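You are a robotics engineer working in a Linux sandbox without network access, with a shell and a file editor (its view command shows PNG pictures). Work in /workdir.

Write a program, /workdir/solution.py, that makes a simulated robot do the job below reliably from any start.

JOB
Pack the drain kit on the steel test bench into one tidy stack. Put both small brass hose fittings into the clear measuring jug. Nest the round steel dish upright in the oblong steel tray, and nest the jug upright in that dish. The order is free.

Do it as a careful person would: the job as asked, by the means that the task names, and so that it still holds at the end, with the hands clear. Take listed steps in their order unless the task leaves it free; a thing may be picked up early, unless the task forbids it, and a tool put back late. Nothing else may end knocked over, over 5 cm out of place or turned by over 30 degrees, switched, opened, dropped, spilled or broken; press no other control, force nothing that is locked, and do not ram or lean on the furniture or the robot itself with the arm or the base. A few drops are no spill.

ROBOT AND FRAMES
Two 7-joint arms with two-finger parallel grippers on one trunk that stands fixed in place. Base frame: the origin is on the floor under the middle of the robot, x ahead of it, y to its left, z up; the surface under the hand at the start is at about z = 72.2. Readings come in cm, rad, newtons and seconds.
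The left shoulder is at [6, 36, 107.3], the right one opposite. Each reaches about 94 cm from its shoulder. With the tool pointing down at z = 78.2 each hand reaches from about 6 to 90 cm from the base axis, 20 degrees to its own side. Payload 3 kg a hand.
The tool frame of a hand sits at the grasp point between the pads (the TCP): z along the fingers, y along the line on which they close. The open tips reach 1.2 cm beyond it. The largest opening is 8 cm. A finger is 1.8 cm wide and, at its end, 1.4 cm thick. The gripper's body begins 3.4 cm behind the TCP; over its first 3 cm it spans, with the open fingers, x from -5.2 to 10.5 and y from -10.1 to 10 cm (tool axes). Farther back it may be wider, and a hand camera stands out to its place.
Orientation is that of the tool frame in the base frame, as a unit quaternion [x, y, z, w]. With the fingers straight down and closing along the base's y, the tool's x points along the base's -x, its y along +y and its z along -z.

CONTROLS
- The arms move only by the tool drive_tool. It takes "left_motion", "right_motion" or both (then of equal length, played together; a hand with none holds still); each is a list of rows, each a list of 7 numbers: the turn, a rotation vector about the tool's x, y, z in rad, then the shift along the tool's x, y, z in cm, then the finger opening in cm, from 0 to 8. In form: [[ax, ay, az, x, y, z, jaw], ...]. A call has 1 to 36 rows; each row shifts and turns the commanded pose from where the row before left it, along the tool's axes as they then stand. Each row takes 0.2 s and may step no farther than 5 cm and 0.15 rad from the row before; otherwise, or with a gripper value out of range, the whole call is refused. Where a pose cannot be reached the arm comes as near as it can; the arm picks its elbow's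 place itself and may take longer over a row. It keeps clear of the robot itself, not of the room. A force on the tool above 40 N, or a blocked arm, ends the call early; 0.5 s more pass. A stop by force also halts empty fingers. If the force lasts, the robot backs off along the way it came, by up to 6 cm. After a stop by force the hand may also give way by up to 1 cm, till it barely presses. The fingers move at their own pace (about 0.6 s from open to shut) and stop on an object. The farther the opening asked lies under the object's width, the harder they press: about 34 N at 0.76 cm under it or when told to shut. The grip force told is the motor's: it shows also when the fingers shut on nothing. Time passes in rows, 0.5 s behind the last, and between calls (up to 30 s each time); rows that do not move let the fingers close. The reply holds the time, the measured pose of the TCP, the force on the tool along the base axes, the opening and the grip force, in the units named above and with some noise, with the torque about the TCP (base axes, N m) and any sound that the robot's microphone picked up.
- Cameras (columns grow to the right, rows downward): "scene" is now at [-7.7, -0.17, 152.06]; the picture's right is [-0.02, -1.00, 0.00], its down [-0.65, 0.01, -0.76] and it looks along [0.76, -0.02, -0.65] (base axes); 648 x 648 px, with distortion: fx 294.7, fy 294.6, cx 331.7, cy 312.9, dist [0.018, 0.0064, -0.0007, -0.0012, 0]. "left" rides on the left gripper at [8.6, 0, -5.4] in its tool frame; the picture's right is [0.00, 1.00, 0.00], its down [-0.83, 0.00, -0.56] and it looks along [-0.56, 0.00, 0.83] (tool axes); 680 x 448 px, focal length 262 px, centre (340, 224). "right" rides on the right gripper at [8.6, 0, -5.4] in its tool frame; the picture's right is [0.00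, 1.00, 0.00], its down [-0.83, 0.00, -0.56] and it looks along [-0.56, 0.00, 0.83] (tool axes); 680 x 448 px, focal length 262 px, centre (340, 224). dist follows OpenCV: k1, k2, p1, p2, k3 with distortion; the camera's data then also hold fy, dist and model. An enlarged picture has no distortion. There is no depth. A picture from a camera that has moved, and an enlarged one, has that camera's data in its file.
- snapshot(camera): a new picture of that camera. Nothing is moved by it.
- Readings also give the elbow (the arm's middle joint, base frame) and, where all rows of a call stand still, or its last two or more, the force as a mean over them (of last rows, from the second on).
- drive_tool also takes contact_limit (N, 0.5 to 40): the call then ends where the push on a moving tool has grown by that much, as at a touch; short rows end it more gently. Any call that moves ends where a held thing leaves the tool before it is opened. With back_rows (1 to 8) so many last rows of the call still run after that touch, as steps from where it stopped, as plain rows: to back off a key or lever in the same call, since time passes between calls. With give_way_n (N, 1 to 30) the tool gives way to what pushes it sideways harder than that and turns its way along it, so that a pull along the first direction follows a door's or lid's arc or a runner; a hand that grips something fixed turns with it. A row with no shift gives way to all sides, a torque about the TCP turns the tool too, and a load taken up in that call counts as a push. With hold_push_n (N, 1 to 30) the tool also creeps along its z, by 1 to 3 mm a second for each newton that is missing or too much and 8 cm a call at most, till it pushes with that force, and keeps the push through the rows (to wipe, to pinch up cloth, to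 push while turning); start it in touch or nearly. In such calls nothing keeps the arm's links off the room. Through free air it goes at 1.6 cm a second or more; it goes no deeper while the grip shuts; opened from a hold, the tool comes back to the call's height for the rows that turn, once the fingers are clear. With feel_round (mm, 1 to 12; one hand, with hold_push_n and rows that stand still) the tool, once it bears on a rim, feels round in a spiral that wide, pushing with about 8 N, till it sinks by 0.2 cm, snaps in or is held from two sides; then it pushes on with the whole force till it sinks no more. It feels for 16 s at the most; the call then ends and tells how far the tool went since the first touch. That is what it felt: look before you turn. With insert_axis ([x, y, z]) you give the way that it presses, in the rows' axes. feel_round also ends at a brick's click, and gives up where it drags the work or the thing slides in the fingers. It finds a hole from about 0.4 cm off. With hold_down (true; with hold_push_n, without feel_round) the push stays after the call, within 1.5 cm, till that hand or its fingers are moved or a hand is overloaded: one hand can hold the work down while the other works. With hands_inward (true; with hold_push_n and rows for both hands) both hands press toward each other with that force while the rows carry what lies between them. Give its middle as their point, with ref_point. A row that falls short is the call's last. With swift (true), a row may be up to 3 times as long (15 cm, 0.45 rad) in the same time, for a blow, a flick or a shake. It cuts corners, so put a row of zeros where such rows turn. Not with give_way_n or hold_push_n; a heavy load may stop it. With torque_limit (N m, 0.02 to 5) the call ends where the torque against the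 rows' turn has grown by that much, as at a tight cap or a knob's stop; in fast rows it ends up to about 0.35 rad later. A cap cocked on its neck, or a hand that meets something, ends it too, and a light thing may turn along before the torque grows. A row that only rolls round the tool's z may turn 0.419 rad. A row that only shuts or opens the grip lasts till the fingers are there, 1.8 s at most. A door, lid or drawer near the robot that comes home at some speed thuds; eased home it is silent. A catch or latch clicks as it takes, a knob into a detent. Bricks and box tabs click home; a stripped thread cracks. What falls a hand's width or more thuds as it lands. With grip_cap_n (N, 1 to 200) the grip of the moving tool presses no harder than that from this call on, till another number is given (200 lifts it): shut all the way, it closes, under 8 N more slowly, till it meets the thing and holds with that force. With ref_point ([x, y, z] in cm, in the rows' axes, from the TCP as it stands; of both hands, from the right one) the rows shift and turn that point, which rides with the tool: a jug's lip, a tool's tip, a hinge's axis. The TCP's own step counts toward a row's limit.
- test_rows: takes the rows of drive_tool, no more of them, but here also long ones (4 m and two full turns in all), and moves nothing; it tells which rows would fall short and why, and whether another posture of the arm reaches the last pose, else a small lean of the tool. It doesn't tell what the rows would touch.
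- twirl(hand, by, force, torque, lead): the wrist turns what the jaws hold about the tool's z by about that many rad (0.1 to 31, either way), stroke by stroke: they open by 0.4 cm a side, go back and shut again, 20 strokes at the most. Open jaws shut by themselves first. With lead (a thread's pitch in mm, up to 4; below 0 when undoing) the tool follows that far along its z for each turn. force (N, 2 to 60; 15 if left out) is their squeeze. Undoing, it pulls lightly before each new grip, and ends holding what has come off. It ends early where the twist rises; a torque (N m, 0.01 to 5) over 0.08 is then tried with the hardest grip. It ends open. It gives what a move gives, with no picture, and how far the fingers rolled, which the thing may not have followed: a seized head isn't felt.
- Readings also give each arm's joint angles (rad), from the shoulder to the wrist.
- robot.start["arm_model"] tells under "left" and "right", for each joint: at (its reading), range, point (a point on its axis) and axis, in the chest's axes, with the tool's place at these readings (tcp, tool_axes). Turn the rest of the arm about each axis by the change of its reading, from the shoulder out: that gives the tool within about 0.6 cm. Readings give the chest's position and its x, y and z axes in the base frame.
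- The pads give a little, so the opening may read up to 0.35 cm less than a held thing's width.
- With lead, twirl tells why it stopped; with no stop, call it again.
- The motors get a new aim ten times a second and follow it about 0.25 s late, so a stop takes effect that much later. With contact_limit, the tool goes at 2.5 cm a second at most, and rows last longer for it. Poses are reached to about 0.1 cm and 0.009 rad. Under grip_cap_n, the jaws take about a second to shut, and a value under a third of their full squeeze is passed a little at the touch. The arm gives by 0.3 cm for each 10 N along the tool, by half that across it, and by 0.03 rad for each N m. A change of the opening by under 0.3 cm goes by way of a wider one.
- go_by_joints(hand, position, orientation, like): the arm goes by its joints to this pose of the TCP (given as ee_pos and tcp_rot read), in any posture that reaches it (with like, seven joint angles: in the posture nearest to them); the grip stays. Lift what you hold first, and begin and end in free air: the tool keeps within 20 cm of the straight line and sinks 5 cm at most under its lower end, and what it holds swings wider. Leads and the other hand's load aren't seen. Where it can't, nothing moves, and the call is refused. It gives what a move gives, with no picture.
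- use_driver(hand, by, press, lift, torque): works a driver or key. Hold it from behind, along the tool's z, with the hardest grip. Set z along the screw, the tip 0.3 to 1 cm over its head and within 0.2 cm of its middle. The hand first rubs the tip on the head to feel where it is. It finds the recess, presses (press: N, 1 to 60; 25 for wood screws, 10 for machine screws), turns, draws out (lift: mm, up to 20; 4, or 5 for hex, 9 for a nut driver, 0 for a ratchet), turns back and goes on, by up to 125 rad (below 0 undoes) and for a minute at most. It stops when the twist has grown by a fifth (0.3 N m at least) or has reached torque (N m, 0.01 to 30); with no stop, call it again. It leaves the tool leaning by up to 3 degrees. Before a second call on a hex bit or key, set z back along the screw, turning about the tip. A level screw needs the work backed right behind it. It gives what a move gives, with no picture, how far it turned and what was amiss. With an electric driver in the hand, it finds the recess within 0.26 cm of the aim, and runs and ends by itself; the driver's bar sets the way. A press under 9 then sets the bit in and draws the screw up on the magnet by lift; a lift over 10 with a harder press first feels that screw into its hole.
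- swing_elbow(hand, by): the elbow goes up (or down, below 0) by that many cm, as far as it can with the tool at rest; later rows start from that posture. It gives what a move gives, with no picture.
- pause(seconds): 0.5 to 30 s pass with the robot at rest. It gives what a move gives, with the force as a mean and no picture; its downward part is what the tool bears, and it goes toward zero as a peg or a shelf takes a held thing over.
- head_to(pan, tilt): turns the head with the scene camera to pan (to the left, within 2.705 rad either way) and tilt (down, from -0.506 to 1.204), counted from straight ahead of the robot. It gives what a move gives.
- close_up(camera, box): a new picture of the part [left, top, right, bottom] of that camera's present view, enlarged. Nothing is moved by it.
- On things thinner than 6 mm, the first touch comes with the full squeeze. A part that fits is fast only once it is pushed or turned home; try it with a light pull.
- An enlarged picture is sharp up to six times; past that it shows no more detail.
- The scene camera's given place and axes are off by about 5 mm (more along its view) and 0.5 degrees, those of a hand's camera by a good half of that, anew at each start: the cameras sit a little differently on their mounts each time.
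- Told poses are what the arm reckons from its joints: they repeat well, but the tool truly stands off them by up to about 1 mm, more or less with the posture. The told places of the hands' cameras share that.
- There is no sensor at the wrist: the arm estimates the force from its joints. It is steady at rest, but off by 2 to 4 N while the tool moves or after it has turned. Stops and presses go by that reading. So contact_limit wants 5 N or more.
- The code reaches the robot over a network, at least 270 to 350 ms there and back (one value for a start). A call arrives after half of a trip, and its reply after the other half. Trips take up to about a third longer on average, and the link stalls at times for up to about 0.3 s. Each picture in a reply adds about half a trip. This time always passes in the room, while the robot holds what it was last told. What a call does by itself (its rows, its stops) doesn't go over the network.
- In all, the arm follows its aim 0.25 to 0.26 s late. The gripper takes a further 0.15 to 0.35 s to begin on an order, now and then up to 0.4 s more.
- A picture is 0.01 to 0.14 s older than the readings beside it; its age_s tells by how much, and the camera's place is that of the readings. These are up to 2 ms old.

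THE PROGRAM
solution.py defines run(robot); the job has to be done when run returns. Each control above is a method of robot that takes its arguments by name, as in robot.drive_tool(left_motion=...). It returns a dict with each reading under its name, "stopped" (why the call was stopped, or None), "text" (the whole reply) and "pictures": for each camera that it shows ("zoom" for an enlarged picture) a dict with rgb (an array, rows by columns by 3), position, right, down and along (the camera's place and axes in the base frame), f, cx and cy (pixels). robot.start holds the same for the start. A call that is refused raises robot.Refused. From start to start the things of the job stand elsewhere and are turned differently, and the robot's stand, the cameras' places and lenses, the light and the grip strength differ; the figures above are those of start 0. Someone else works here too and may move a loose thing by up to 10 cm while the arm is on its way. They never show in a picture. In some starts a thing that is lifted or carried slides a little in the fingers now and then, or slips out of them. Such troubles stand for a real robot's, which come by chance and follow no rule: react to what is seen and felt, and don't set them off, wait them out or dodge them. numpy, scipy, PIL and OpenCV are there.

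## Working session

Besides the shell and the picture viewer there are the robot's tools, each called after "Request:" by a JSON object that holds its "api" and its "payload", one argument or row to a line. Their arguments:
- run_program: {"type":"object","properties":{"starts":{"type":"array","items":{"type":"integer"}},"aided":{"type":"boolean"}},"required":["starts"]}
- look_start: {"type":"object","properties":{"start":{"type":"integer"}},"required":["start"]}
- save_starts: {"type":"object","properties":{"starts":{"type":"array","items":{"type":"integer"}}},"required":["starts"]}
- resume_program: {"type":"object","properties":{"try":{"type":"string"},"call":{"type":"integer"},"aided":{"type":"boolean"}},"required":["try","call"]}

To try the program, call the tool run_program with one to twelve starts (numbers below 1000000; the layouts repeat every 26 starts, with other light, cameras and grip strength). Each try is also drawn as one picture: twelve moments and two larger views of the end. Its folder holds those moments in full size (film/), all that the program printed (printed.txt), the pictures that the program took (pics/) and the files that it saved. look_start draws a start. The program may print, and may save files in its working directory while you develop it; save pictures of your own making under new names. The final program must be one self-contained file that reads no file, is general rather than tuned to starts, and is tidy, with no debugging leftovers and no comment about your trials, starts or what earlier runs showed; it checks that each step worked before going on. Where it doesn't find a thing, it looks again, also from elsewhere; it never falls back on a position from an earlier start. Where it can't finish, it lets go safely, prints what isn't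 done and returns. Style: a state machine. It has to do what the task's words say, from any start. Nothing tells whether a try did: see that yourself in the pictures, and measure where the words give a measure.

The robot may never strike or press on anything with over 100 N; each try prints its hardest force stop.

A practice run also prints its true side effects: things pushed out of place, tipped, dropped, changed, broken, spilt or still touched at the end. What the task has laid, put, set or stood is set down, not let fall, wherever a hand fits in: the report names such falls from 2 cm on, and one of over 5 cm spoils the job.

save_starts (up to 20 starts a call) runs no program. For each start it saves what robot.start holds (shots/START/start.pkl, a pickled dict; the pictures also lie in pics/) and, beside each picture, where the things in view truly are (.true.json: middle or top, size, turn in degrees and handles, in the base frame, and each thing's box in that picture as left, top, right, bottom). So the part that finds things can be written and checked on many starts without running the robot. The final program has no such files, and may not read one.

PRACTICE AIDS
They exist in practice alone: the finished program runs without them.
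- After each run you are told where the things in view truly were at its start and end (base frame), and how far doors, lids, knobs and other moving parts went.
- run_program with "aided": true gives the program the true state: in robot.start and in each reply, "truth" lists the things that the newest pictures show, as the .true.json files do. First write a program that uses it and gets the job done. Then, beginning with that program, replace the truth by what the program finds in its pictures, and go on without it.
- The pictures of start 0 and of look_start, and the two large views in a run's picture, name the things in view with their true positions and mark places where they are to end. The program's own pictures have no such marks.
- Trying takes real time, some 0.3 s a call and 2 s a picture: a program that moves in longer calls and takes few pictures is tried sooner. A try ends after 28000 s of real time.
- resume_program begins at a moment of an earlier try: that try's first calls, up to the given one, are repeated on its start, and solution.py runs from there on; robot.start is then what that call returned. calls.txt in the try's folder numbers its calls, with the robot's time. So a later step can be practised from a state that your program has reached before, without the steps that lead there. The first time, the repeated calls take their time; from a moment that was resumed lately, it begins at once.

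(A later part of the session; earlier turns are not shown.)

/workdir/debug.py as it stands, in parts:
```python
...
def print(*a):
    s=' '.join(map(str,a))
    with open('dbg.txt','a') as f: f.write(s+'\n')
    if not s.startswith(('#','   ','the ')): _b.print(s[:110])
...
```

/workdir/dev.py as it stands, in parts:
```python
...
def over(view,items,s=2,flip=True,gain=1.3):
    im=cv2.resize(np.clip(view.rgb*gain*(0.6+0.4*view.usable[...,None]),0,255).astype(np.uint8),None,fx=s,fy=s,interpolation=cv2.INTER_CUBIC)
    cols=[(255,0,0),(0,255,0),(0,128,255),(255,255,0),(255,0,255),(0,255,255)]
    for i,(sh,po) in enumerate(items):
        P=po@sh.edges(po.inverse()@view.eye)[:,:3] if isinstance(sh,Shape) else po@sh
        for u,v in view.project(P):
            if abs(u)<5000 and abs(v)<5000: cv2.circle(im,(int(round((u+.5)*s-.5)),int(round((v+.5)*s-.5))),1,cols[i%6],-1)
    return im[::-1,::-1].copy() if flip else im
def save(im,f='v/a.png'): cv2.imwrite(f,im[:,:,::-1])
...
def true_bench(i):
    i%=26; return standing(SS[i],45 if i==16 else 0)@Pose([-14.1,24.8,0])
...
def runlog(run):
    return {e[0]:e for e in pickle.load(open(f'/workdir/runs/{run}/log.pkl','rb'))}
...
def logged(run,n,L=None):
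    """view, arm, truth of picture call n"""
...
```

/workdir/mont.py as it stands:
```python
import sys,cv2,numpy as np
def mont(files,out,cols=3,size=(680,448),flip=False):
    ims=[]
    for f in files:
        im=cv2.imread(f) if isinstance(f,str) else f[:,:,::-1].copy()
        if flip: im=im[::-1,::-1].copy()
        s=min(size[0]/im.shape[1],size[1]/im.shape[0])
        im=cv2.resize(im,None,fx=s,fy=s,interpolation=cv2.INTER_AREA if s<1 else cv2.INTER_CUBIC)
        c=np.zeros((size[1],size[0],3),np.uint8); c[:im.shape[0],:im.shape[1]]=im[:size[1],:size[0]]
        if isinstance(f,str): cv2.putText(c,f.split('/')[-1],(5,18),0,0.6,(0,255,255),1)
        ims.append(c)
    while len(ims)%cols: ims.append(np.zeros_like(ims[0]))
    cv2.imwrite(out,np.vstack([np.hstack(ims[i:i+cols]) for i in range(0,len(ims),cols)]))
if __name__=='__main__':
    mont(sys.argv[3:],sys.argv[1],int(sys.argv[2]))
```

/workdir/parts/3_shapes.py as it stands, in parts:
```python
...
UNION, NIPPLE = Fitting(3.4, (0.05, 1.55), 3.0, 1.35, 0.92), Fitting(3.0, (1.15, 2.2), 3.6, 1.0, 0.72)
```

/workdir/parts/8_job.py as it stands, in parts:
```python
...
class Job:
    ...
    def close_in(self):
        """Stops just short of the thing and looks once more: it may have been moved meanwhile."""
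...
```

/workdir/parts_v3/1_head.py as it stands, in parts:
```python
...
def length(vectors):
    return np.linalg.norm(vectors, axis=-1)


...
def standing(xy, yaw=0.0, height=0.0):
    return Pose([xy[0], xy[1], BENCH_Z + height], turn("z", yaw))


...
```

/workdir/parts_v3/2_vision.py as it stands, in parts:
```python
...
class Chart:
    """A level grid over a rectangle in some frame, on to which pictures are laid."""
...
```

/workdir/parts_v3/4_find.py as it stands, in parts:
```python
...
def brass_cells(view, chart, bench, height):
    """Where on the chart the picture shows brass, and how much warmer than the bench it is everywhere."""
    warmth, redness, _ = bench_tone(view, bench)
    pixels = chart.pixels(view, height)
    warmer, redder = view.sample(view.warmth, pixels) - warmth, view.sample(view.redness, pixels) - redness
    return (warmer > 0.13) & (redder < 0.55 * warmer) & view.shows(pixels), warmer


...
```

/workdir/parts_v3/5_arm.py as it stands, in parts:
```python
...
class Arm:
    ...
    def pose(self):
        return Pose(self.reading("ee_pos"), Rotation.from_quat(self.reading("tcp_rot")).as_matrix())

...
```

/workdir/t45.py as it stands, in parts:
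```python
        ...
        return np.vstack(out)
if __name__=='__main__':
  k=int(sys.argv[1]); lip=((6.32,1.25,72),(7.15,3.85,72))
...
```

Request:
{"api": "run_program", "payload": {
  "starts": [13,26,27,28,29,30,31,32,33,34,35,36],
  "aided": true
}}

```text
start 13: the program ran to its end; ended at 253 s after 105 calls; force stops 0; side effects: none; picture: runs/031_start13/film.png
truly, at the start (base frame, cm): brass hose nipple middle [60.1, -34.0, 73.9], turned -142.0 degrees; jug top [60.7, -11.3, 72.6], turned 98.0 degrees; brass hose union middle [61.2, 22.4, 73.7], turned -180.0 degrees; steel parts dish middle [85.7, 40.0, 74.3], turned 103.0 degrees; drip tray top [61.7, 33.9, 72.6], turned 98.0 degrees; measuring jug middle [60.5, -9.9, 79.4], turned 98.0 degrees; parts dish top [85.7, 40.0, 73.6], turned 103.0 degrees; motor shaft middle [62.8, -54.4, 83.5], turned to 0.0 degrees (shut 0.0, open 360.0)
truly, at the end (base frame, cm): brass hose nipple middle [61.9, 34.4, 81.1], turned 102.0 degrees; jug top [61.6, 34.0, 76.3], turned -108.0 degrees; brass hose union middle [61.5, 34.2, 77.8], turned -41.0 degrees; steel parts dish middle [61.6, 33.9, 76.6], turned -59.0 degrees; drip tray top [61.7, 33.9, 72.6], turned 98.0 degrees; measuring jug middle [61.1, 32.6, 83.2], turned -108.0 degrees; parts dish top [61.6, 33.9, 75.9], turned -59.0 degrees
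truly, parts that move: motor shaft turns from 0 (shut) to 360 (open) degrees: 0 at the start, 0 to 0 on the way, 0 at the end
The drain kit is packed.

start 26: the program ran to its end; ended at 496 s after 226 calls; force stops 0; side effects: none; picture: runs/031_start26/film.png
truly, at the start (base frame, cm): brass hose nipple middle [58.5, -46.9, 73.9], turned -159.0 degrees; jug top [57.0, -8.8, 72.6], turned -86.0 degrees; brass hose union middle [60.6, 14.2, 73.7], turned 102.0 degrees; steel parts dish middle [80.8, 35.2, 74.3], turned 6.0 degrees; drip tray top [83.9, 17.3, 72.6], turned 89.0 degrees; measuring jug middle [57.1, -10.3, 79.4], turned -86.0 degrees; parts dish top [80.8, 35.2, 73.6], turned 6.0 degrees
truly, at the end (base frame, cm): brass hose nipple middle [81.6, 18.1, 78.1], turned 123.0 degrees; jug top [83.4, 17.3, 76.3], turned 7.0 degrees; brass hose union middle [84.8, 15.9, 77.9], turned -153.0 degrees; steel parts dish middle [83.9, 17.3, 76.6], turned -2.0 degrees; drip tray top [83.9, 17.3, 72.6], turned 89.0 degrees; measuring jug middle [84.7, 17.4, 83.2], turned 7.0 degrees; parts dish top [83.9, 17.3, 75.9], turned -2.0 degrees
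truly, parts that move: motor shaft turns from 0 (shut) to 360 (open) degrees: 0 at the start, 0 to 0 on the way, 0 at the end; drive isolator turns from 0 (shut) to 90 (open) degrees: 0 at the start, 0 to 0 on the way, 0 at the end
close_in: no fitting shows there from close by
carry: the right arm stopped: stopped in row 14 (right hand): the held thing left the tool; the commanded pose
approach: it does not settle
lift: the jug is not in the fingers
The drain kit is packed.

start 27: the program ran to its end; ended at 352 s after 154 calls; force stops 0; side effects: none; picture: runs/031_start27/film.png
truly, at the start (base frame, cm): brass hose nipple middle [69.0, -39.7, 73.9], turned -22.0 degrees; jug top [67.0, -25.5, 72.6], turned -90.0 degrees; brass hose union middle [64.9, -5.2, 73.7], turned 141.0 degrees; steel parts dish middle [82.3, 13.0, 74.3], turned 83.0 degrees; drip tray top [80.0, -8.5, 72.6], turned -90.0 degrees; measuring jug middle [67.0, -27.0, 79.4], turned -90.0 degrees; parts dish top [82.3, 13.0, 73.6], turned 83.0 degrees; motor shaft middle [67.8, -59.4, 83.5], turned to 0.0 degrees (shut 0.0, open 360.0)
truly, at the end (base frame, cm): brass hose nipple middle [77.7, -10.2, 78.1], turned -38.0 degrees; jug top [80.1, -8.2, 76.3], turned 121.0 degrees; brass hose union middle [80.3, -8.5, 77.8], turned -103.0 degrees; steel parts dish middle [80.0, -8.4, 76.6], turned 171.0 degrees; drip tray top [80.0, -8.5, 72.6], turned -90.0 degrees; measuring jug middle [79.1, -7.0, 83.1], turned 121.0 degrees; parts dish top [80.1, -8.4, 75.9], turned 171.0 degrees
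truly, parts that move: motor shaft turns from 0 (shut) to 360 (open) degrees: 0 at the start, 0 to 0 on the way, 0 at the end; drive isolator turns from 0 (shut) to 90 (open) degrees: 0 at the start, 0 to 0 on the way, 0 at the end
close_in: no fitting shows there from close by
The drain kit is packed.

start 28: the program ran to its end; ended at 270 s after 120 calls; force stops 0; side effects: none; picture: runs/031_start28/film.png
truly, at the start (base frame, cm): brass hose nipple middle [66.0, -37.1, 73.9], turned -134.0 degrees; jug top [67.2, -7.2, 72.6], turned 177.0 degrees; brass hose union middle [62.7, 14.7, 73.7], turned 87.0 degrees; steel parts dish middle [66.9, 31.7, 74.3], turned -16.0 degrees; drip tray top [91.5, 21.9, 72.6], turned 175.0 degrees; measuring jug middle [65.7, -7.1, 79.4], turned 177.0 degrees; parts dish top [66.9, 31.7, 73.6], turned -16.0 degrees; motor shaft middle [67.8, -39.4, 83.5], turned to 0.0 degrees (shut 0.0, open 360.0)
truly, at the end (base frame, cm): brass hose nipple middle [91.3, 23.9, 77.8], turned 114.0 degrees; jug top [91.9, 21.1, 76.3], turned 104.0 degrees; brass hose union middle [92.3, 20.6, 77.8], turned -36.0 degrees; steel parts dish middle [91.6, 21.8, 76.6], turned 161.0 degrees; drip tray top [91.5, 21.9, 72.6], turned 175.0 degrees; measuring jug middle [91.5, 22.5, 83.1], turned 104.0 degrees; parts dish top [91.6, 21.8, 75.9], turned 161.0 degrees
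truly, parts that move: motor shaft turns from 0 (shut) to 360 (open) degrees: 0 at the start, 0 to 0 on the way, 0 at the end; drive isolator turns from 0 (shut) to 90 (open) degrees: 0 at the start, 0 to 0 on the way, 0 at the end
The drain kit is packed.

start 29: the program ran to its end; ended at 633 s after 270 calls; force stops 0; side effects: none; picture: runs/031_start29/film.png
truly, at the start (base frame, cm): brass hose nipple middle [42.2, -37.0, 73.9], turned 112.0 degrees; jug top [33.7, -11.1, 72.6], turned -120.0 degrees; brass hose union middle [33.8, 7.3, 73.7], turned -125.0 degrees; steel parts dish middle [36.9, 34.5, 74.3], turned 110.0 degrees; drip tray top [58.7, 34.8, 72.6], turned 85.0 degrees; measuring jug middle [33.0, -12.4, 79.4], turned -120.0 degrees; parts dish top [36.9, 34.5, 73.6], turned 110.0 degrees; steel drip tray middle [58.7, 34.8, 73.9], turned 85.0 degrees; black filter housing middle [72.0, -1.5, 76.6], turned -90.0 degrees; run key of the drive middle [77.5, -58.4, 118.9], slid to -0.0 (shut 0.0, open 0.4)
truly, at the end (base frame, cm): brass hose nipple middle [42.2, -37.0, 73.9], turned 112.0 degrees; jug top [58.4, 35.0, 76.3], turned 88.0 degrees; brass hose union middle [58.8, 34.4, 78.0], turned -176.0 degrees; steel parts dish middle [58.6, 34.8, 76.6], turned 98.0 degrees; drip tray top [58.7, 34.8, 72.6], turned 85.0 degrees; measuring jug middle [58.4, 36.4, 83.1], turned 88.0 degrees; parts dish top [58.6, 34.8, 75.9], turned 98.0 degrees; motor shaft middle [37.8, -59.4, 83.5], turned to 0.0 degrees (shut 0.0, open 360.0)
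truly, parts that move: run key of the drive slides from 0 (shut) to 4 (open) mm: -0 at the start, -0 to -0 on the way, -0 at the end; motor shaft turns from 0 (shut) to 360 (open) degrees: 0 at the start, 0 to 0 on the way, 0 at the end
close_in: no fitting shows there from close by
approach: no fitting shows there from close by
approach: no fitting shows there from close by
close_in: no fitting shows there from close by
survey: the left arm stopped: stopped in row 27 (left hand): the arm was blocked; the commanded pose is now th
survey: the left arm stopped: stopped in row 3 (left hand): the arm was blocked; the commanded pose is now the
survey: the left arm stopped: stopped in row 4 (left hand): the arm was blocked; the commanded pose is now the
approach: no fitting shows there from close by
approach: no fitting shows there from close by
close_in: no fitting shows there from close by
Not done: both fittings into the jug

start 30: the program ran to its end; ended at 300 s after 128 calls; force stops 0; side effects: none; picture: runs/031_start30/film.png
truly, at the start (base frame, cm): brass hose nipple middle [71.0, -39.3, 73.9], turned -87.0 degrees; jug top [62.3, -27.2, 72.6], turned 86.0 degrees; brass hose union middle [62.0, -4.8, 73.7], turned -90.0 degrees; steel parts dish middle [86.8, 26.9, 74.3], turned -5.0 degrees; drip tray top [90.4, 3.3, 72.6], turned 51.0 degrees; measuring jug middle [62.4, -25.8, 79.4], turned 86.0 degrees; parts dish top [86.8, 26.9, 73.6], turned -5.0 degrees; motor shaft middle [67.8, -54.4, 83.5], turned to 0.0 degrees (shut 0.0, open 360.0)
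truly, at the end (base frame, cm): brass hose nipple middle [91.0, 6.3, 77.8], turned 172.0 degrees; jug top [90.5, 3.4, 76.3], turned -68.0 degrees; brass hose union middle [90.0, 2.7, 77.8], turned 44.0 degrees; steel parts dish middle [90.4, 3.3, 76.6], turned -25.0 degrees; drip tray top [90.4, 3.3, 72.6], turned 51.0 degrees; measuring jug middle [91.0, 2.0, 83.1], turned -68.0 degrees; parts dish top [90.4, 3.3, 75.9], turned -25.0 degrees
truly, parts that move: motor shaft turns from 0 (shut) to 360 (open) degrees: 0 at the start, 0 to 0 on the way, 0 at the end; drive isolator turns from 0 (shut) to 90 (open) degrees: 0 at the start, 0 to 0 on the way, 0 at the end
The drain kit is packed.

start 31: the program ran to its end; ended at 265 s after 105 calls; force stops 0; side effects: none; picture: runs/031_start31/film.png
truly, at the start (base frame, cm): brass hose nipple middle [57.5, -26.4, 73.9], turned 133.0 degrees; jug top [57.0, -4.3, 72.6], turned -90.0 degrees; brass hose union middle [50.6, 14.9, 73.7], turned 129.0 degrees; steel parts dish middle [81.3, 39.2, 74.3], turned -55.0 degrees; drip tray top [65.5, 14.0, 72.6], turned 73.0 degrees; measuring jug middle [57.0, -5.8, 79.4], turned -90.0 degrees; parts dish top [81.3, 39.2, 73.6], turned -55.0 degrees; motor shaft middle [57.8, -39.4, 83.5], turned to 0.0 degrees (shut 0.0, open 360.0); black spray gun middle [75.3, -10.9, 73.8], turned -80.0 degrees
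truly, at the end (base frame, cm): brass hose nipple middle [67.7, 16.1, 78.3], turned 10.0 degrees; jug top [65.4, 14.2, 76.3], turned -150.0 degrees; brass hose union middle [64.7, 13.9, 77.8], turned -54.0 degrees; steel parts dish middle [65.5, 14.0, 76.6], turned -58.0 degrees; drip tray top [65.5, 14.0, 72.6], turned 73.0 degrees; measuring jug middle [64.1, 13.5, 83.2], turned -150.0 degrees; parts dish top [65.5, 14.0, 75.9], turned -58.0 degrees
truly, parts that move: motor shaft turns from 0 (shut) to 360 (open) degrees: 0 at the start, 0 to 0 on the way, 0 at the end; drive isolator turns from 0 (shut) to 90 (open) degrees: 0 at the start, 0 to 0 on the way, 0 at the end
The drain kit is packed.

start 32: the program ran to its end; ended at 490 s after 202 calls; force stops 0; side effects: none; picture: runs/031_start32/film.png
truly, at the start (base frame, cm): brass hose nipple middle [67.3, -35.3, 73.9], turned 43.0 degrees; jug top [51.9, -10.6, 72.6], turned -90.0 degrees; brass hose union middle [52.4, 15.0, 73.7], turned 179.0 degrees; steel parts dish middle [57.7, 31.2, 74.3], turned -59.0 degrees; drip tray top [81.6, 16.3, 72.6], turned 46.0 degrees; measuring jug middle [51.9, -12.1, 79.4], turned -90.0 degrees; parts dish top [57.7, 31.2, 73.6], turned -59.0 degrees; drive isolator middle [98.6, -11.1, 120.9], turned to 0.0 degrees (shut 0.0, open 90.0); black spray gun middle [75.3, -14.7, 73.8], turned -80.0 degrees
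truly, at the end (base frame, cm): brass hose nipple middle [84.3, 16.4, 78.0], turned -62.0 degrees; jug top [81.5, 16.7, 76.3], turned 77.0 degrees; brass hose union middle [80.7, 16.9, 77.8], turned -47.0 degrees; steel parts dish middle [81.7, 16.2, 76.6], turned 151.0 degrees; drip tray top [81.6, 16.3, 72.6], turned 46.0 degrees; measuring jug middle [81.8, 18.2, 83.2], turned 77.0 degrees; parts dish top [81.7, 16.2, 75.9], turned 151.0 degrees
truly, parts that move: drive isolator turns from 0 (shut) to 90 (open) degrees: 0 at the start, 0 to 0 on the way, 0 at the end; motor shaft turns from 0 (shut) to 360 (open) degrees: 0 at the start, 0 to 0 on the way, 0 at the end
carry: the right arm stopped: stopped in row 17 (right hand): the held thing left the tool; the commanded pose
approach: it does not settle
close_in: no fitting shows there from close by
The drain kit is packed.

start 33: the program ran to its end; ended at 243 s after 106 calls; force stops 0; side effects: none; picture: runs/031_start33/film.png
truly, at the start (base frame, cm): brass hose nipple middle [56.3, -24.6, 73.9], turned 149.0 degrees; jug top [58.5, -12.7, 72.6], turned 88.0 degrees; brass hose union middle [59.6, 5.0, 73.7], turned 29.0 degrees; steel parts dish middle [75.2, 33.2, 74.3], turned -30.0 degrees; drip tray top [78.4, 5.0, 72.6], turned 103.0 degrees; measuring jug middle [58.6, -11.3, 79.4], turned 88.0 degrees; parts dish top [75.2, 33.2, 73.6], turned -30.0 degrees; drive isolator middle [103.6, -6.1, 120.9], turned to 0.0 degrees (shut 0.0, open 90.0)
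truly, at the end (base frame, cm): brass hose nipple middle [80.3, 6.8, 78.0], turned -90.0 degrees; jug top [78.4, 4.6, 76.3], turned 61.0 degrees; brass hose union middle [77.3, 2.4, 77.8], turned -112.0 degrees; steel parts dish middle [78.4, 4.9, 76.6], turned 25.0 degrees; drip tray top [78.4, 5.0, 72.6], turned 103.0 degrees; measuring jug middle [79.1, 5.9, 83.1], turned 61.0 degrees; parts dish top [78.4, 4.9, 75.9], turned 25.0 degrees
truly, parts that move: drive isolator turns from 0 (shut) to 90 (open) degrees: 0 at the start, 0 to 0 on the way, 0 at the end; motor shaft turns from 0 (shut) to 360 (open) degrees: 0 at the start, 0 to 0 on the way, 0 at the end
The drain kit is packed.

start 34: the program ran to its end; ended at 297 s after 130 calls; force stops 0; side effects: none; picture: runs/031_start34/film.png
truly, at the start (base frame, cm): brass hose nipple middle [47.5, -46.1, 73.9], turned -98.0 degrees; jug top [52.3, -19.5, 72.6], turned -101.0 degrees; brass hose union middle [67.0, -5.7, 73.7], turned 65.0 degrees; steel parts dish middle [52.2, 8.4, 74.3], turned 170.0 degrees; drip tray top [83.9, 0.0, 72.6], turned 133.0 degrees; measuring jug middle [52.0, -20.9, 79.4], turned -101.0 degrees; parts dish top [52.2, 8.4, 73.6], turned 170.0 degrees; motor shaft middle [57.8, -59.4, 83.5], turned to 0.0 degrees (shut 0.0, open 360.0)
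truly, at the end (base frame, cm): brass hose nipple middle [86.5, 1.6, 78.1], turned -113.0 degrees; jug top [84.1, -0.3, 76.3], turned -116.0 degrees; brass hose union middle [83.8, -0.5, 77.8], turned 69.0 degrees; steel parts dish middle [84.1, 0.0, 76.6], turned 154.0 degrees; drip tray top [83.9, 0.0, 72.6], turned 133.0 degrees; measuring jug middle [83.4, -1.6, 83.2], turned -116.0 degrees; parts dish top [84.1, 0.0, 75.9], turned 154.0 degrees
truly, parts that move: motor shaft turns from 0 (shut) to 360 (open) degrees: 0 at the start, 0 to 0 on the way, 0 at the end; drive isolator turns from 0 (shut) to 90 (open) degrees: 0 at the start, 0 to 0 on the way, 0 at the end
carry: the left arm stopped: stopped in row 1 (left hand): the held thing left the tool; the commanded pose is
The drain kit is packed.

start 35: the program ran to its end; ended at 269 s after 118 calls; force stops 0; side effects: none; picture: runs/031_start35/film.png
truly, at the start (base frame, cm): brass hose nipple middle [55.3, -36.4, 73.9], turned -104.0 degrees; jug top [57.4, -1.2, 72.6], turned -35.0 degrees; brass hose union middle [60.0, 19.9, 73.7], turned -145.0 degrees; steel parts dish middle [58.6, 42.3, 74.3], turned 34.0 degrees; drip tray top [84.1, 28.0, 72.6], turned -13.0 degrees; measuring jug middle [58.6, -2.0, 79.4], turned -35.0 degrees; parts dish top [58.6, 42.3, 73.6], turned 34.0 degrees; motor shaft middle [62.8, -49.4, 83.5], turned to 0.0 degrees (shut 0.0, open 360.0); black spray gun middle [80.3, -5.6, 73.8], turned -80.0 degrees; drive isolator middle [103.6, -1.1, 120.9], turned to 0.0 degrees (shut 0.0, open 90.0)
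truly, at the end (base frame, cm): brass hose nipple middle [84.7, 28.5, 80.8], turned -6.0 degrees; jug top [84.3, 27.9, 76.3], turned -42.0 degrees; brass hose union middle [84.3, 27.9, 77.8], turned -152.0 degrees; steel parts dish middle [84.2, 28.0, 76.6], turned -109.0 degrees; drip tray top [84.2, 28.0, 72.6], turned -12.0 degrees; measuring jug middle [85.3, 26.9, 83.2], turned -42.0 degrees; parts dish top [84.2, 28.0, 75.9], turned -109.0 degrees
truly, parts that move: motor shaft turns from 0 (shut) to 360 (open) degrees: 0 at the start, 0 to 0 on the way, 0 at the end; drive isolator turns from 0 (shut) to 90 (open) degrees: 0 at the start, 0 to 0 on the way, 0 at the end
The drain kit is packed.

start 36: the program ran to its end; ended at 387 s after 187 calls; force stops 0; side effects: none; picture: runs/031_start36/film.png
truly, at the start (base frame, cm): brass hose nipple middle [53.5, -46.8, 73.9], turned 111.0 degrees; jug top [60.2, -10.8, 72.6], turned 93.0 degrees; brass hose union middle [62.6, 8.8, 73.7], turned 167.0 degrees; steel parts dish middle [64.7, 42.2, 74.3], turned -37.0 degrees; drip tray top [83.1, 14.1, 72.6], turned -67.0 degrees; measuring jug middle [60.1, -9.4, 79.4], turned 93.0 degrees; parts dish top [64.7, 42.2, 73.6], turned -37.0 degrees; motor shaft middle [62.8, -49.4, 83.5], turned to 0.0 degrees (shut 0.0, open 360.0); steel drip tray middle [83.1, 14.1, 73.9], turned -67.0 degrees
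truly, at the end (base frame, cm): brass hose nipple middle [82.9, 11.3, 80.7], turned 36.0 degrees; jug top [83.8, 13.7, 76.3], turned -46.0 degrees; brass hose union middle [83.1, 12.3, 77.8], turned 45.0 degrees; steel parts dish middle [83.3, 13.7, 76.6], turned -158.0 degrees; drip tray top [83.2, 13.7, 72.6], turned -67.0 degrees; measuring jug middle [84.7, 12.7, 83.2], turned -46.0 degrees; parts dish top [83.3, 13.7, 75.9], turned -158.0 degrees
truly, parts that move: motor shaft turns from 0 (shut) to 360 (open) degrees: 0 at the start, 0 to 0 on the way, 0 at the end; drive isolator turns from 0 (shut) to 90 (open) degrees: 0 at the start, 0 to 0 on the way, 0 at the end
The drain kit is packed.
```

```bash
cd /workdir; cut -c1-165 runs/031_start29/dbg.txt | grep -v "confirm\|bench sh" | head -90
```

```text
#0 t0 first_look [array([0.42, 0.23, 0.18]), array([-0.23, -0.13,  0.25])]
#0 t0 survey 
   fittings [(array([33.81,  7.16]), 'union err [ 0.01 -0.14] dyaw -25 tilt 0'), (array([ 42.01, -37.31]), 'nipple err [-0.19 -0.31] dyaw -22 tilt 0')] doubtful 2 cl
#9 t13 choose 
the left hand takes the fitting to the jug
#9 t13 approach left cost 0.4 [33.81  7.16 74.09] lean 10 yaw -90 jaw 5.2 j5 -0.2
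   #15 fitting U sh 0.53 seen 1.00 [33.65  7.3 ] union err [-0.15  0.  ] dyaw -0 tilt 0
#15 t48 close_in gap 5.21 F [0.  0.2 1.2] at [33.81  4.77 87.91]
   #16 MOVED brass hose union [33.8, 7.3, 73.7] -> [33.9, 13.1, 73.7] tilt 0
   #18 fitting U sh 0.41 seen 1.00 [33.81 13.06] union err [-0.09 -0.04] dyaw 0 tilt 0
#19 t62 approach left cost 0.6 [33.65  7.3  74.09] lean 10 yaw -65 jaw 5.2 j5 -0.1
   #23 fitting U sh 0.45 seen 1.00 [33.78 13.05] union err [-0.12 -0.05] dyaw 0 tilt 0
#23 t64 approach left cost 0.8 [33.78 13.05 74.09] lean 10 yaw -58 jaw 5.2 j5 -0.1
   #27 fitting U sh 0.44 seen 1.00 [33.79 13.09] union err [-0.11 -0.01] dyaw 0 tilt 0
#27 t68 close_in gap 5.21 F [ 0.7 -2.8 -0.2] at [35.08 10.96 87.87]
   #30 fitting U sh 0.52 seen 1.00 [33.82 13.09] union err [-0.08 -0.01] dyaw 1 tilt 0
#30 t75 grasp left cost 0.8 [33.82 13.09 74.09] lean 10 yaw -58 jaw 5.2 j5 -0.1
#32 t81 lift gap 3.36 F [-1.1 -0.9 -0.3] at [33.84 13.1  74.08]
#33 t83 carry left cost 0.0 [ 33.52 -11.06  84.3 ] lean 0 yaw -118 jaw 4.6 j5 -0.0
#36 t89 drop_in left cost 0.0 [ 33.57 -11.07  84.3 ] lean 0 yaw -118 jaw 4.6 j5 -0.0
   #40 in jug 1 area 11.3 mid [ 0.66 -0.17] true [array([ 0.64, -0.06]), array([17.07, 21.26])]
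#40 t98 choose gap 4.56 F [ 2.2 -0.5 -4.1] at [ 33.57 -11.07  98.26]
the right hand takes the fitting to the jug
#40 t98 approach right cost 10.8 [ 42.08 -36.92  75.14] lean 37 yaw -100 jaw 5.2 j5 -0.8
   #48 fitting N sh 0.69 seen 1.00 [ 42.2  -37.31] nipple err [-0.   -0.31] dyaw -0 tilt 0
#48 t125 close_in gap 5.21 F [0.5 2.2 0.9] at [ 40.11 -26.28  89.53]
close_in: no fitting shows there from close by
#50 t137 recover gap 8.0 F [ 0.2  0.2 -1.1] at [ 41.19 -33.23  78.84]
#52 t140 survey 
   fittings [] doubtful 2 clutter 608
#62 t156 choose 
#62 t156 count 
   #68 in jug 1 area 11.1 mid [ 0.24 -0.13] true [array([ 0.63, -0.1 ]), array([18.18, 20.31])]
#68 t176 choose 
#68 t176 choose 
the left hand takes the fitting to the jug
#68 t176 approach left cost 2.2 [ 50.56 -18.19  74.  ] lean 0 yaw -160 jaw 5.2 j5 -0.0
approach: no fitting shows there from close by
#72 t183 recover gap 5.17 F [ 1.3 -0.4  1.1] at [ 50.6  -18.18  88.06]
#74 t186 survey 
   fittings [] doubtful 3 clutter 659
#83 t198 choose 
#83 t198 count 
   #89 in jug 1 area 11.2 mid [ 0.22 -0.12] true [array([ 0.63, -0.1 ]), array([18.16, 20.32])]
#89 t218 choose 
#89 t218 choose 
the left hand takes the fitting to the jug
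#89 t218 approach left cost 2.3 [59.8   1.41 74.  ] lean 0 yaw -70 jaw 5.2 j5 -0.0
approach: no fitting shows there from close by
#93 t226 recover gap 5.17 F [-0.3  0.9  0.1] at [59.77  1.48 87.96]
#95 t229 survey 
   fittings [] doubtful 2 clutter 656
#104 t240 choose 
#104 t240 count 
   #110 in jug 1 area 11.2 mid [ 0.18 -0.16] true [array([ 0.63, -0.09]), array([18.08, 20.4 ])]
#110 t258 choose 
#110 t258 choose 
the left hand takes the fitting to the jug
#110 t258 approach left cost 12.0 [ 42.02 -37.38  74.24] lean 30 yaw -30 jaw 5.2 j5 -0.5
   #115 fitting N sh 0.62 seen 1.00 [ 42.21 -37.17] nipple err [ 0.01 -0.17] dyaw -1 tilt 0
#115 t275 close_in gap 5.17 F [-0.1 -0.7  1.7] at [ 35.93 -33.88  86.37]
close_in: no fitting shows there from close by
#117 t285 recover gap 5.17 F [ 0.4 -0.1 -2.1] at [ 40.2  -36.07  78.16]
#119 t288 survey 
survey: the left arm stopped: stopped in row 27 (left hand): the arm was blocked; the commanded pose is now the measured one
#121 t295 recover 
#121 t295 survey 
survey: the left arm stopped: stopped in row 3 (left hand): the arm was blocked; the commanded pose is now the measured one
#123 t298 recover 
#123 t298 survey 
survey: the left arm stopped: stopped in row 4 (left hand): the arm was blocked; the commanded pose is now the measured one
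#125 t300 recover 
#125 t300 survey 
   fittings [] doubtful 2 clutter 593
#133 t309 choose 
#133 t309 count 
   #139 in jug 1 area 11.2 mid [ 0.18 -0.13] true [array([ 0.63, -0.1 ]), array([18.17, 20.32])]
#139 t328 choose 
#139 t328 choose 
the left hand takes the fitting to the jug
#139 t328 approach left cost 3.6 [ 50.51 -18.11  74.  ] lean 0 yaw 20 jaw 5.2 j5 -0.0
approach: no fitting shows there from close by
#143 t342 recover gap 5.17 F [-0.1 -1.8  0.3] at [ 50.48 -18.07  88.  ]
#145 t344 survey 
   fittings [] doubtful 3 clutter 665
#154 t356 choose 
#154 t356 count 
   #160 in jug 1 area 11.2 mid [ 0.21 -0.15] true [array([ 0.63, -0.09]), array([18.07, 20.41])]
#160 t376 choose 
#160 t376 choose 
```

```bash
cd /workdir && cat > t50.py <<'EOF'
from dev import *
def show(items,out='v/a.png',s=1):
    ims=[]
    for run,n in items:
        v,arm,th=logged(run,n); it=[(UNION if 'union' in k else NIPPLE,standing(t['centre'],t['yaw']+30)) for k,t in th.items() if k.startswith('brass')]
        im=over(v,[(sh.skin,p) for sh,p in it],s=s,flip=False); im=cv2.resize(im,(680,448)); cv2.putText(im,f'{run} {n}',(5,20),0,.6,(255,255,0),2); ims.append(im)
    while len(ims)%2: ims.append(0*ims[0])
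    save(np.vstack([np.hstack(ims[i:i+2]) for i in range(0,len(ims),2)]),out)
if __name__=='__main__':
    for r in ('031_start29','031_start26','031_start27','031_start32'):
        L=open(f'runs/{r}/dbg.txt').read().split('\n')
        for i,l in enumerate(L):
            if l.startswith('close_in: no'): print(r,*[x[:150] for x in L[i-3:i+2]],sep='\n')
    L=runlog('031_start29'); print([(n,e[1]) for n,e in L.items() if 45<n<52 or 112<n<119])
EOF
python t50.py
```

```text
031_start29
#40 t98 approach right cost 10.8 [ 42.08 -36.92  75.14] lean 37 yaw -100 jaw 5.2 j5 -0.8
   #48 fitting N sh 0.69 seen 1.00 [ 42.2  -37.31] nipple err [-0.   -0.31] dyaw -0 tilt 0
#48 t125 close_in gap 5.21 F [0.5 2.2 0.9] at [ 40.11 -26.28  89.53]
close_in: no fitting shows there from close by
#50 t137 recover gap 8.0 F [ 0.2  0.2 -1.1] at [ 41.19 -33.23  78.84]
031_start29
#110 t258 approach left cost 12.0 [ 42.02 -37.38  74.24] lean 30 yaw -30 jaw 5.2 j5 -0.5
   #115 fitting N sh 0.62 seen 1.00 [ 42.21 -37.17] nipple err [ 0.01 -0.17] dyaw -1 tilt 0
#115 t275 close_in gap 5.17 F [-0.1 -0.7  1.7] at [ 35.93 -33.88  86.37]
close_in: no fitting shows there from close by
#117 t285 recover gap 5.17 F [ 0.4 -0.1 -2.1] at [ 40.2  -36.07  78.16]
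031_start29
#184 t428 approach right cost 14.0 [ 42.07 -36.86  75.14] lean 37 yaw -100 jaw 5.2 j5 -0.8
   #192 fitting N sh 0.70 seen 1.00 [ 42.19 -37.33] nipple err [-0.01 -0.33] dyaw -0 tilt 0
#192 t457 close_in gap 5.21 F [ 0.9  2.  -0.5] at [ 40.11 -26.26  89.52]
close_in: no fitting shows there from close by
#194 t469 recover gap 8.0 F [-0.7  0.5  0. ] at [ 42.99 -34.52  78.69]
031_start26
   #33 fitting N sh 0.63 seen 1.00 [ 58.64 -46.88] nipple err [0.14 0.02] dyaw 0 tilt 0
#33 t81 close_in gap 5.18 F [-1.3 -0.3  1.1] at [ 52.22 -43.36  86.32]
   #34 MOVED brass hose nipple [58.5, -46.9, 73.9] -> [63.3, -45.0, 73.9] tilt 0
close_in: no fitting shows there from close by
#35 t91 recover gap 5.18 F [0.  0.1 0.3] at [ 56.95 -44.29  78.69]
031_start27
#54 t135 approach right cost 4.1 [ 68.49 -39.28  74.78] lean 35 yaw -30 jaw 5.2 j5 0.6
   #59 fitting N sh 0.54 seen 1.00 [ 69.14 -39.68] nipple err [0.14 0.02] dyaw 1 tilt 0
#59 t144 close_in gap 5.25 F [-0.4  0.  -0.4] at [ 61.5  -35.26  86.22]
close_in: no fitting shows there from close by
#61 t152 recover gap 8.0 F [ 0.3 -0.6 -0.9] at [ 67.23 -36.39  78.72]
031_start32
#91 t214 approach right cost 9.4 [ 67.26 -35.11  74.19] lean 20 yaw -80 jaw 5.2 j5 -0.5
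   #97 fitting N sh 0.48 seen 1.00 [ 67.5  -35.56] nipple err [ 0.2  -0.26] dyaw 0 tilt 0
#97 t238 close_in gap 5.2 F [ 0.2 -1.2 -1. ] at [ 66.42 -30.43  87.32]
close_in: no fitting shows there from close by
#100 t249 recover gap 5.2 F [-0.7  2.6  3.2] at [ 66.26 -33.69  78.14]
[(47, 'snapshot'), (48, 'close_up'), (50, 'snapshot'), (114, 'snapshot'), (115, 'close_up'), (117, 'snapshot')]
```

```bash
cd /workdir && python -c "
from t50 import *
show([('031_start29',50),('031_start29',117),('031_start26',35),('031_start27',61),('031_start32',99),('031_start32',100)])"
```

```text
(no output)
```

View /workdir/v/a.png

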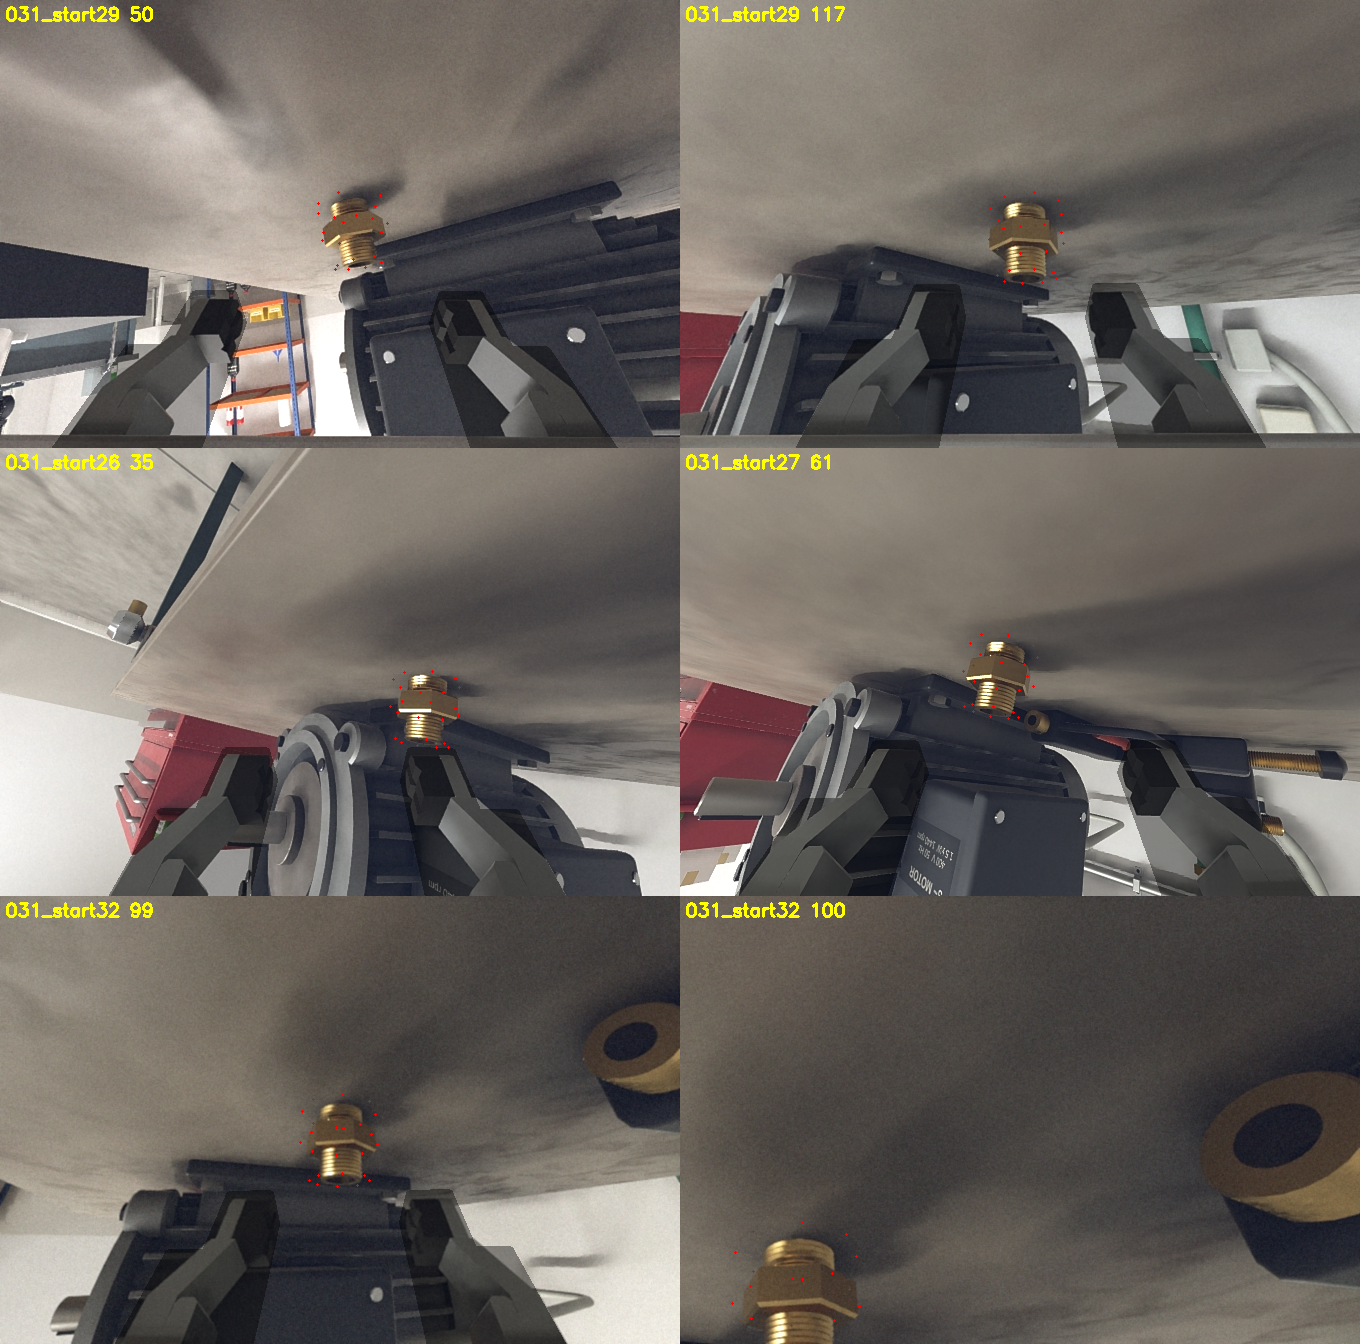

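```bash
cd /workdir && cat > t51.py <<'EOF'
from dev import *
import os,re
# all look_at_fitting snapshots
for run in sorted(os.listdir('runs')):
    if run<'029': continue
    L=runlog(run); i=int(run.split('start')[1]); tb=true_bench(i)
    txt=open(f'runs/{run}/dbg.txt').read()
    for m in re.finditer(r'#(\d+) t\d+ close_in[^\n]*\n(?:   #\d+ MOVED[^\n]*\n)?(   #\d+ fitting|close_in: no)',txt):
        n=min(k for k in L if k>int(m[1])); v,arm,th=logged(run,n,L)
        c=min((t for k,t in th.items() if k.startswith('brass')),key=lambda t:length(np.array(t['centre'])-arm.pose.p))
        chart=Chart(standing(c['centre']),(-15,-15),(15,15),0.12)
        brass,warmer=brass_cells(v,chart,tb,1.6); brass=ndimage.binary_opening(ndimage.binary_closing(brass,iterations=2),iterations=2)
        o=[]
        for outline in cv2.findContours(np.uint8(brass), cv2.RETR_EXTERNAL, cv2.CHAIN_APPROX_SIMPLE)[0]:
            patch = cv2.fillConvexPoly(np.zeros(brass.shape, np.uint8), cv2.convexHull(outline), 1) > 0
            d=length((chart.points[patch].mean(0)-c['centre'])[:2])
            if d<4: o.append(np.array([d,*np.sort(cv2.minAreaRect(outline)[1]) * chart.cell,*np.percentile(warmer[patch],(75,90))]))
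        print(run,n,c['name'][11],'FAIL' if 'no' in m[2] else '    ','camz %.1f'%(v.eye[2]-72.2),*o)
EOF
python t51.py | awk '{print}' | cut -c1-130 | sort -k4,4 -k6,6n | awk 'NR<=22 || /FAIL/'
```

```text
029_start2 17 u      camz 13.0 [0.49 2.76 4.26 0.36 0.4 ]
029_start2 38 n      camz 14.9 [0.32 2.64 3.36 0.34 0.39]
029_start24 17 u      camz 10.3 [0.81 3.43 6.01 0.39 0.42]
029_start24 35 n      camz 10.3 [0.08 3.19 5.08 0.37 0.4 ]
030_start12 17 n      camz 13.1 [0.22 3.17 3.93 0.39 0.42] [2.87 0.34 0.51 0.34 0.35] [2.85 0.34 0.68 0.38 0.39]
030_start12 30 n      camz 11.7 [3.08 0.34 0.51 0.27 0.29] [0.26 3.19 4.28 0.39 0.42]
030_start12 51 u      camz 11.5 [0.39 3.4  5.43 0.39 0.42]
030_start13 17 u      camz 12.5 [0.15 3.39 4.84 0.37 0.39]
030_start13 37 n      camz 10.5 [0.07 3.19 4.72 0.41 0.44]
030_start14 17 n      camz 11.7 [2.86 0.34 0.68 0.26 0.27] [2.47 0.34 0.51 0.29 0.31] [0.09 3.18 4.19 0.38 0.43]
030_start14 37 u      camz 14.4 [0.06 3.31 4.1  0.35 0.37]
030_start15 17 n      camz 11.4 [2.96 0.42 1.02 0.3  0.31] [0.38 3.56 3.99 0.37 0.4 ]
030_start15 37 u      camz 11.7 [0.6  1.95 3.05 0.4  0.44] [1.64 1.8  1.92 0.39 0.43]
030_start17 17 u      camz 11.7 [0.53 3.45 5.33 0.41 0.43]
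030_start17 35 n      camz 11.7 [2.72 0.34 0.51 0.29 0.3 ] [2.96 0.34 0.68 0.26 0.27] [0.14 3.23 3.87 0.39 0.42]
030_start18 17 n      camz 11.1 [0.01 3.23 4.01 0.4  0.43]
030_start18 37 u      camz 11.4 [0.53 3.43 5.1  0.4  0.43]
030_start19 17 u      camz 11.5 [0.59 3.3  5.2  0.4  0.43]
030_start19 35 n      camz 10.0 [0.48 3.31 5.85 0.35 0.39]
030_start20 17 n      camz 11.6 [2.81 0.34 0.51 0.29 0.31] [2.82 0.34 0.68 0.31 0.33] [0.18 3.18 3.89 0.38 0.41]
030_start20 37 u      camz 11.7 [0.34 3.37 5.45 0.38 0.4 ]
030_start21 17 n      camz 11.8 [3.03 0.42 0.93 0.28 0.3 ] [0.28 3.48 4.41 0.43 0.45]
031_start26 35 n FAIL camz 5.6 [ 3.68  3.2  17.09  0.3   0.36]
031_start27 61 n FAIL camz 6.0 [ 2.88  3.41 13.51  0.35  0.39]
031_start29 194 n FAIL camz 6.0
031_start29 50 n FAIL camz 6.1 [3.92 0.51 0.68 0.14 0.14] [ 3.43  5.21 17.26  0.46  0.51]
031_start32 99 n FAIL camz 6.2 [ 2.38  3.72 11.7   0.39  0.44]
031_start29 117 n FAIL camz 6.6 [ 2.13  3.79 11.1   0.43  0.48]
```

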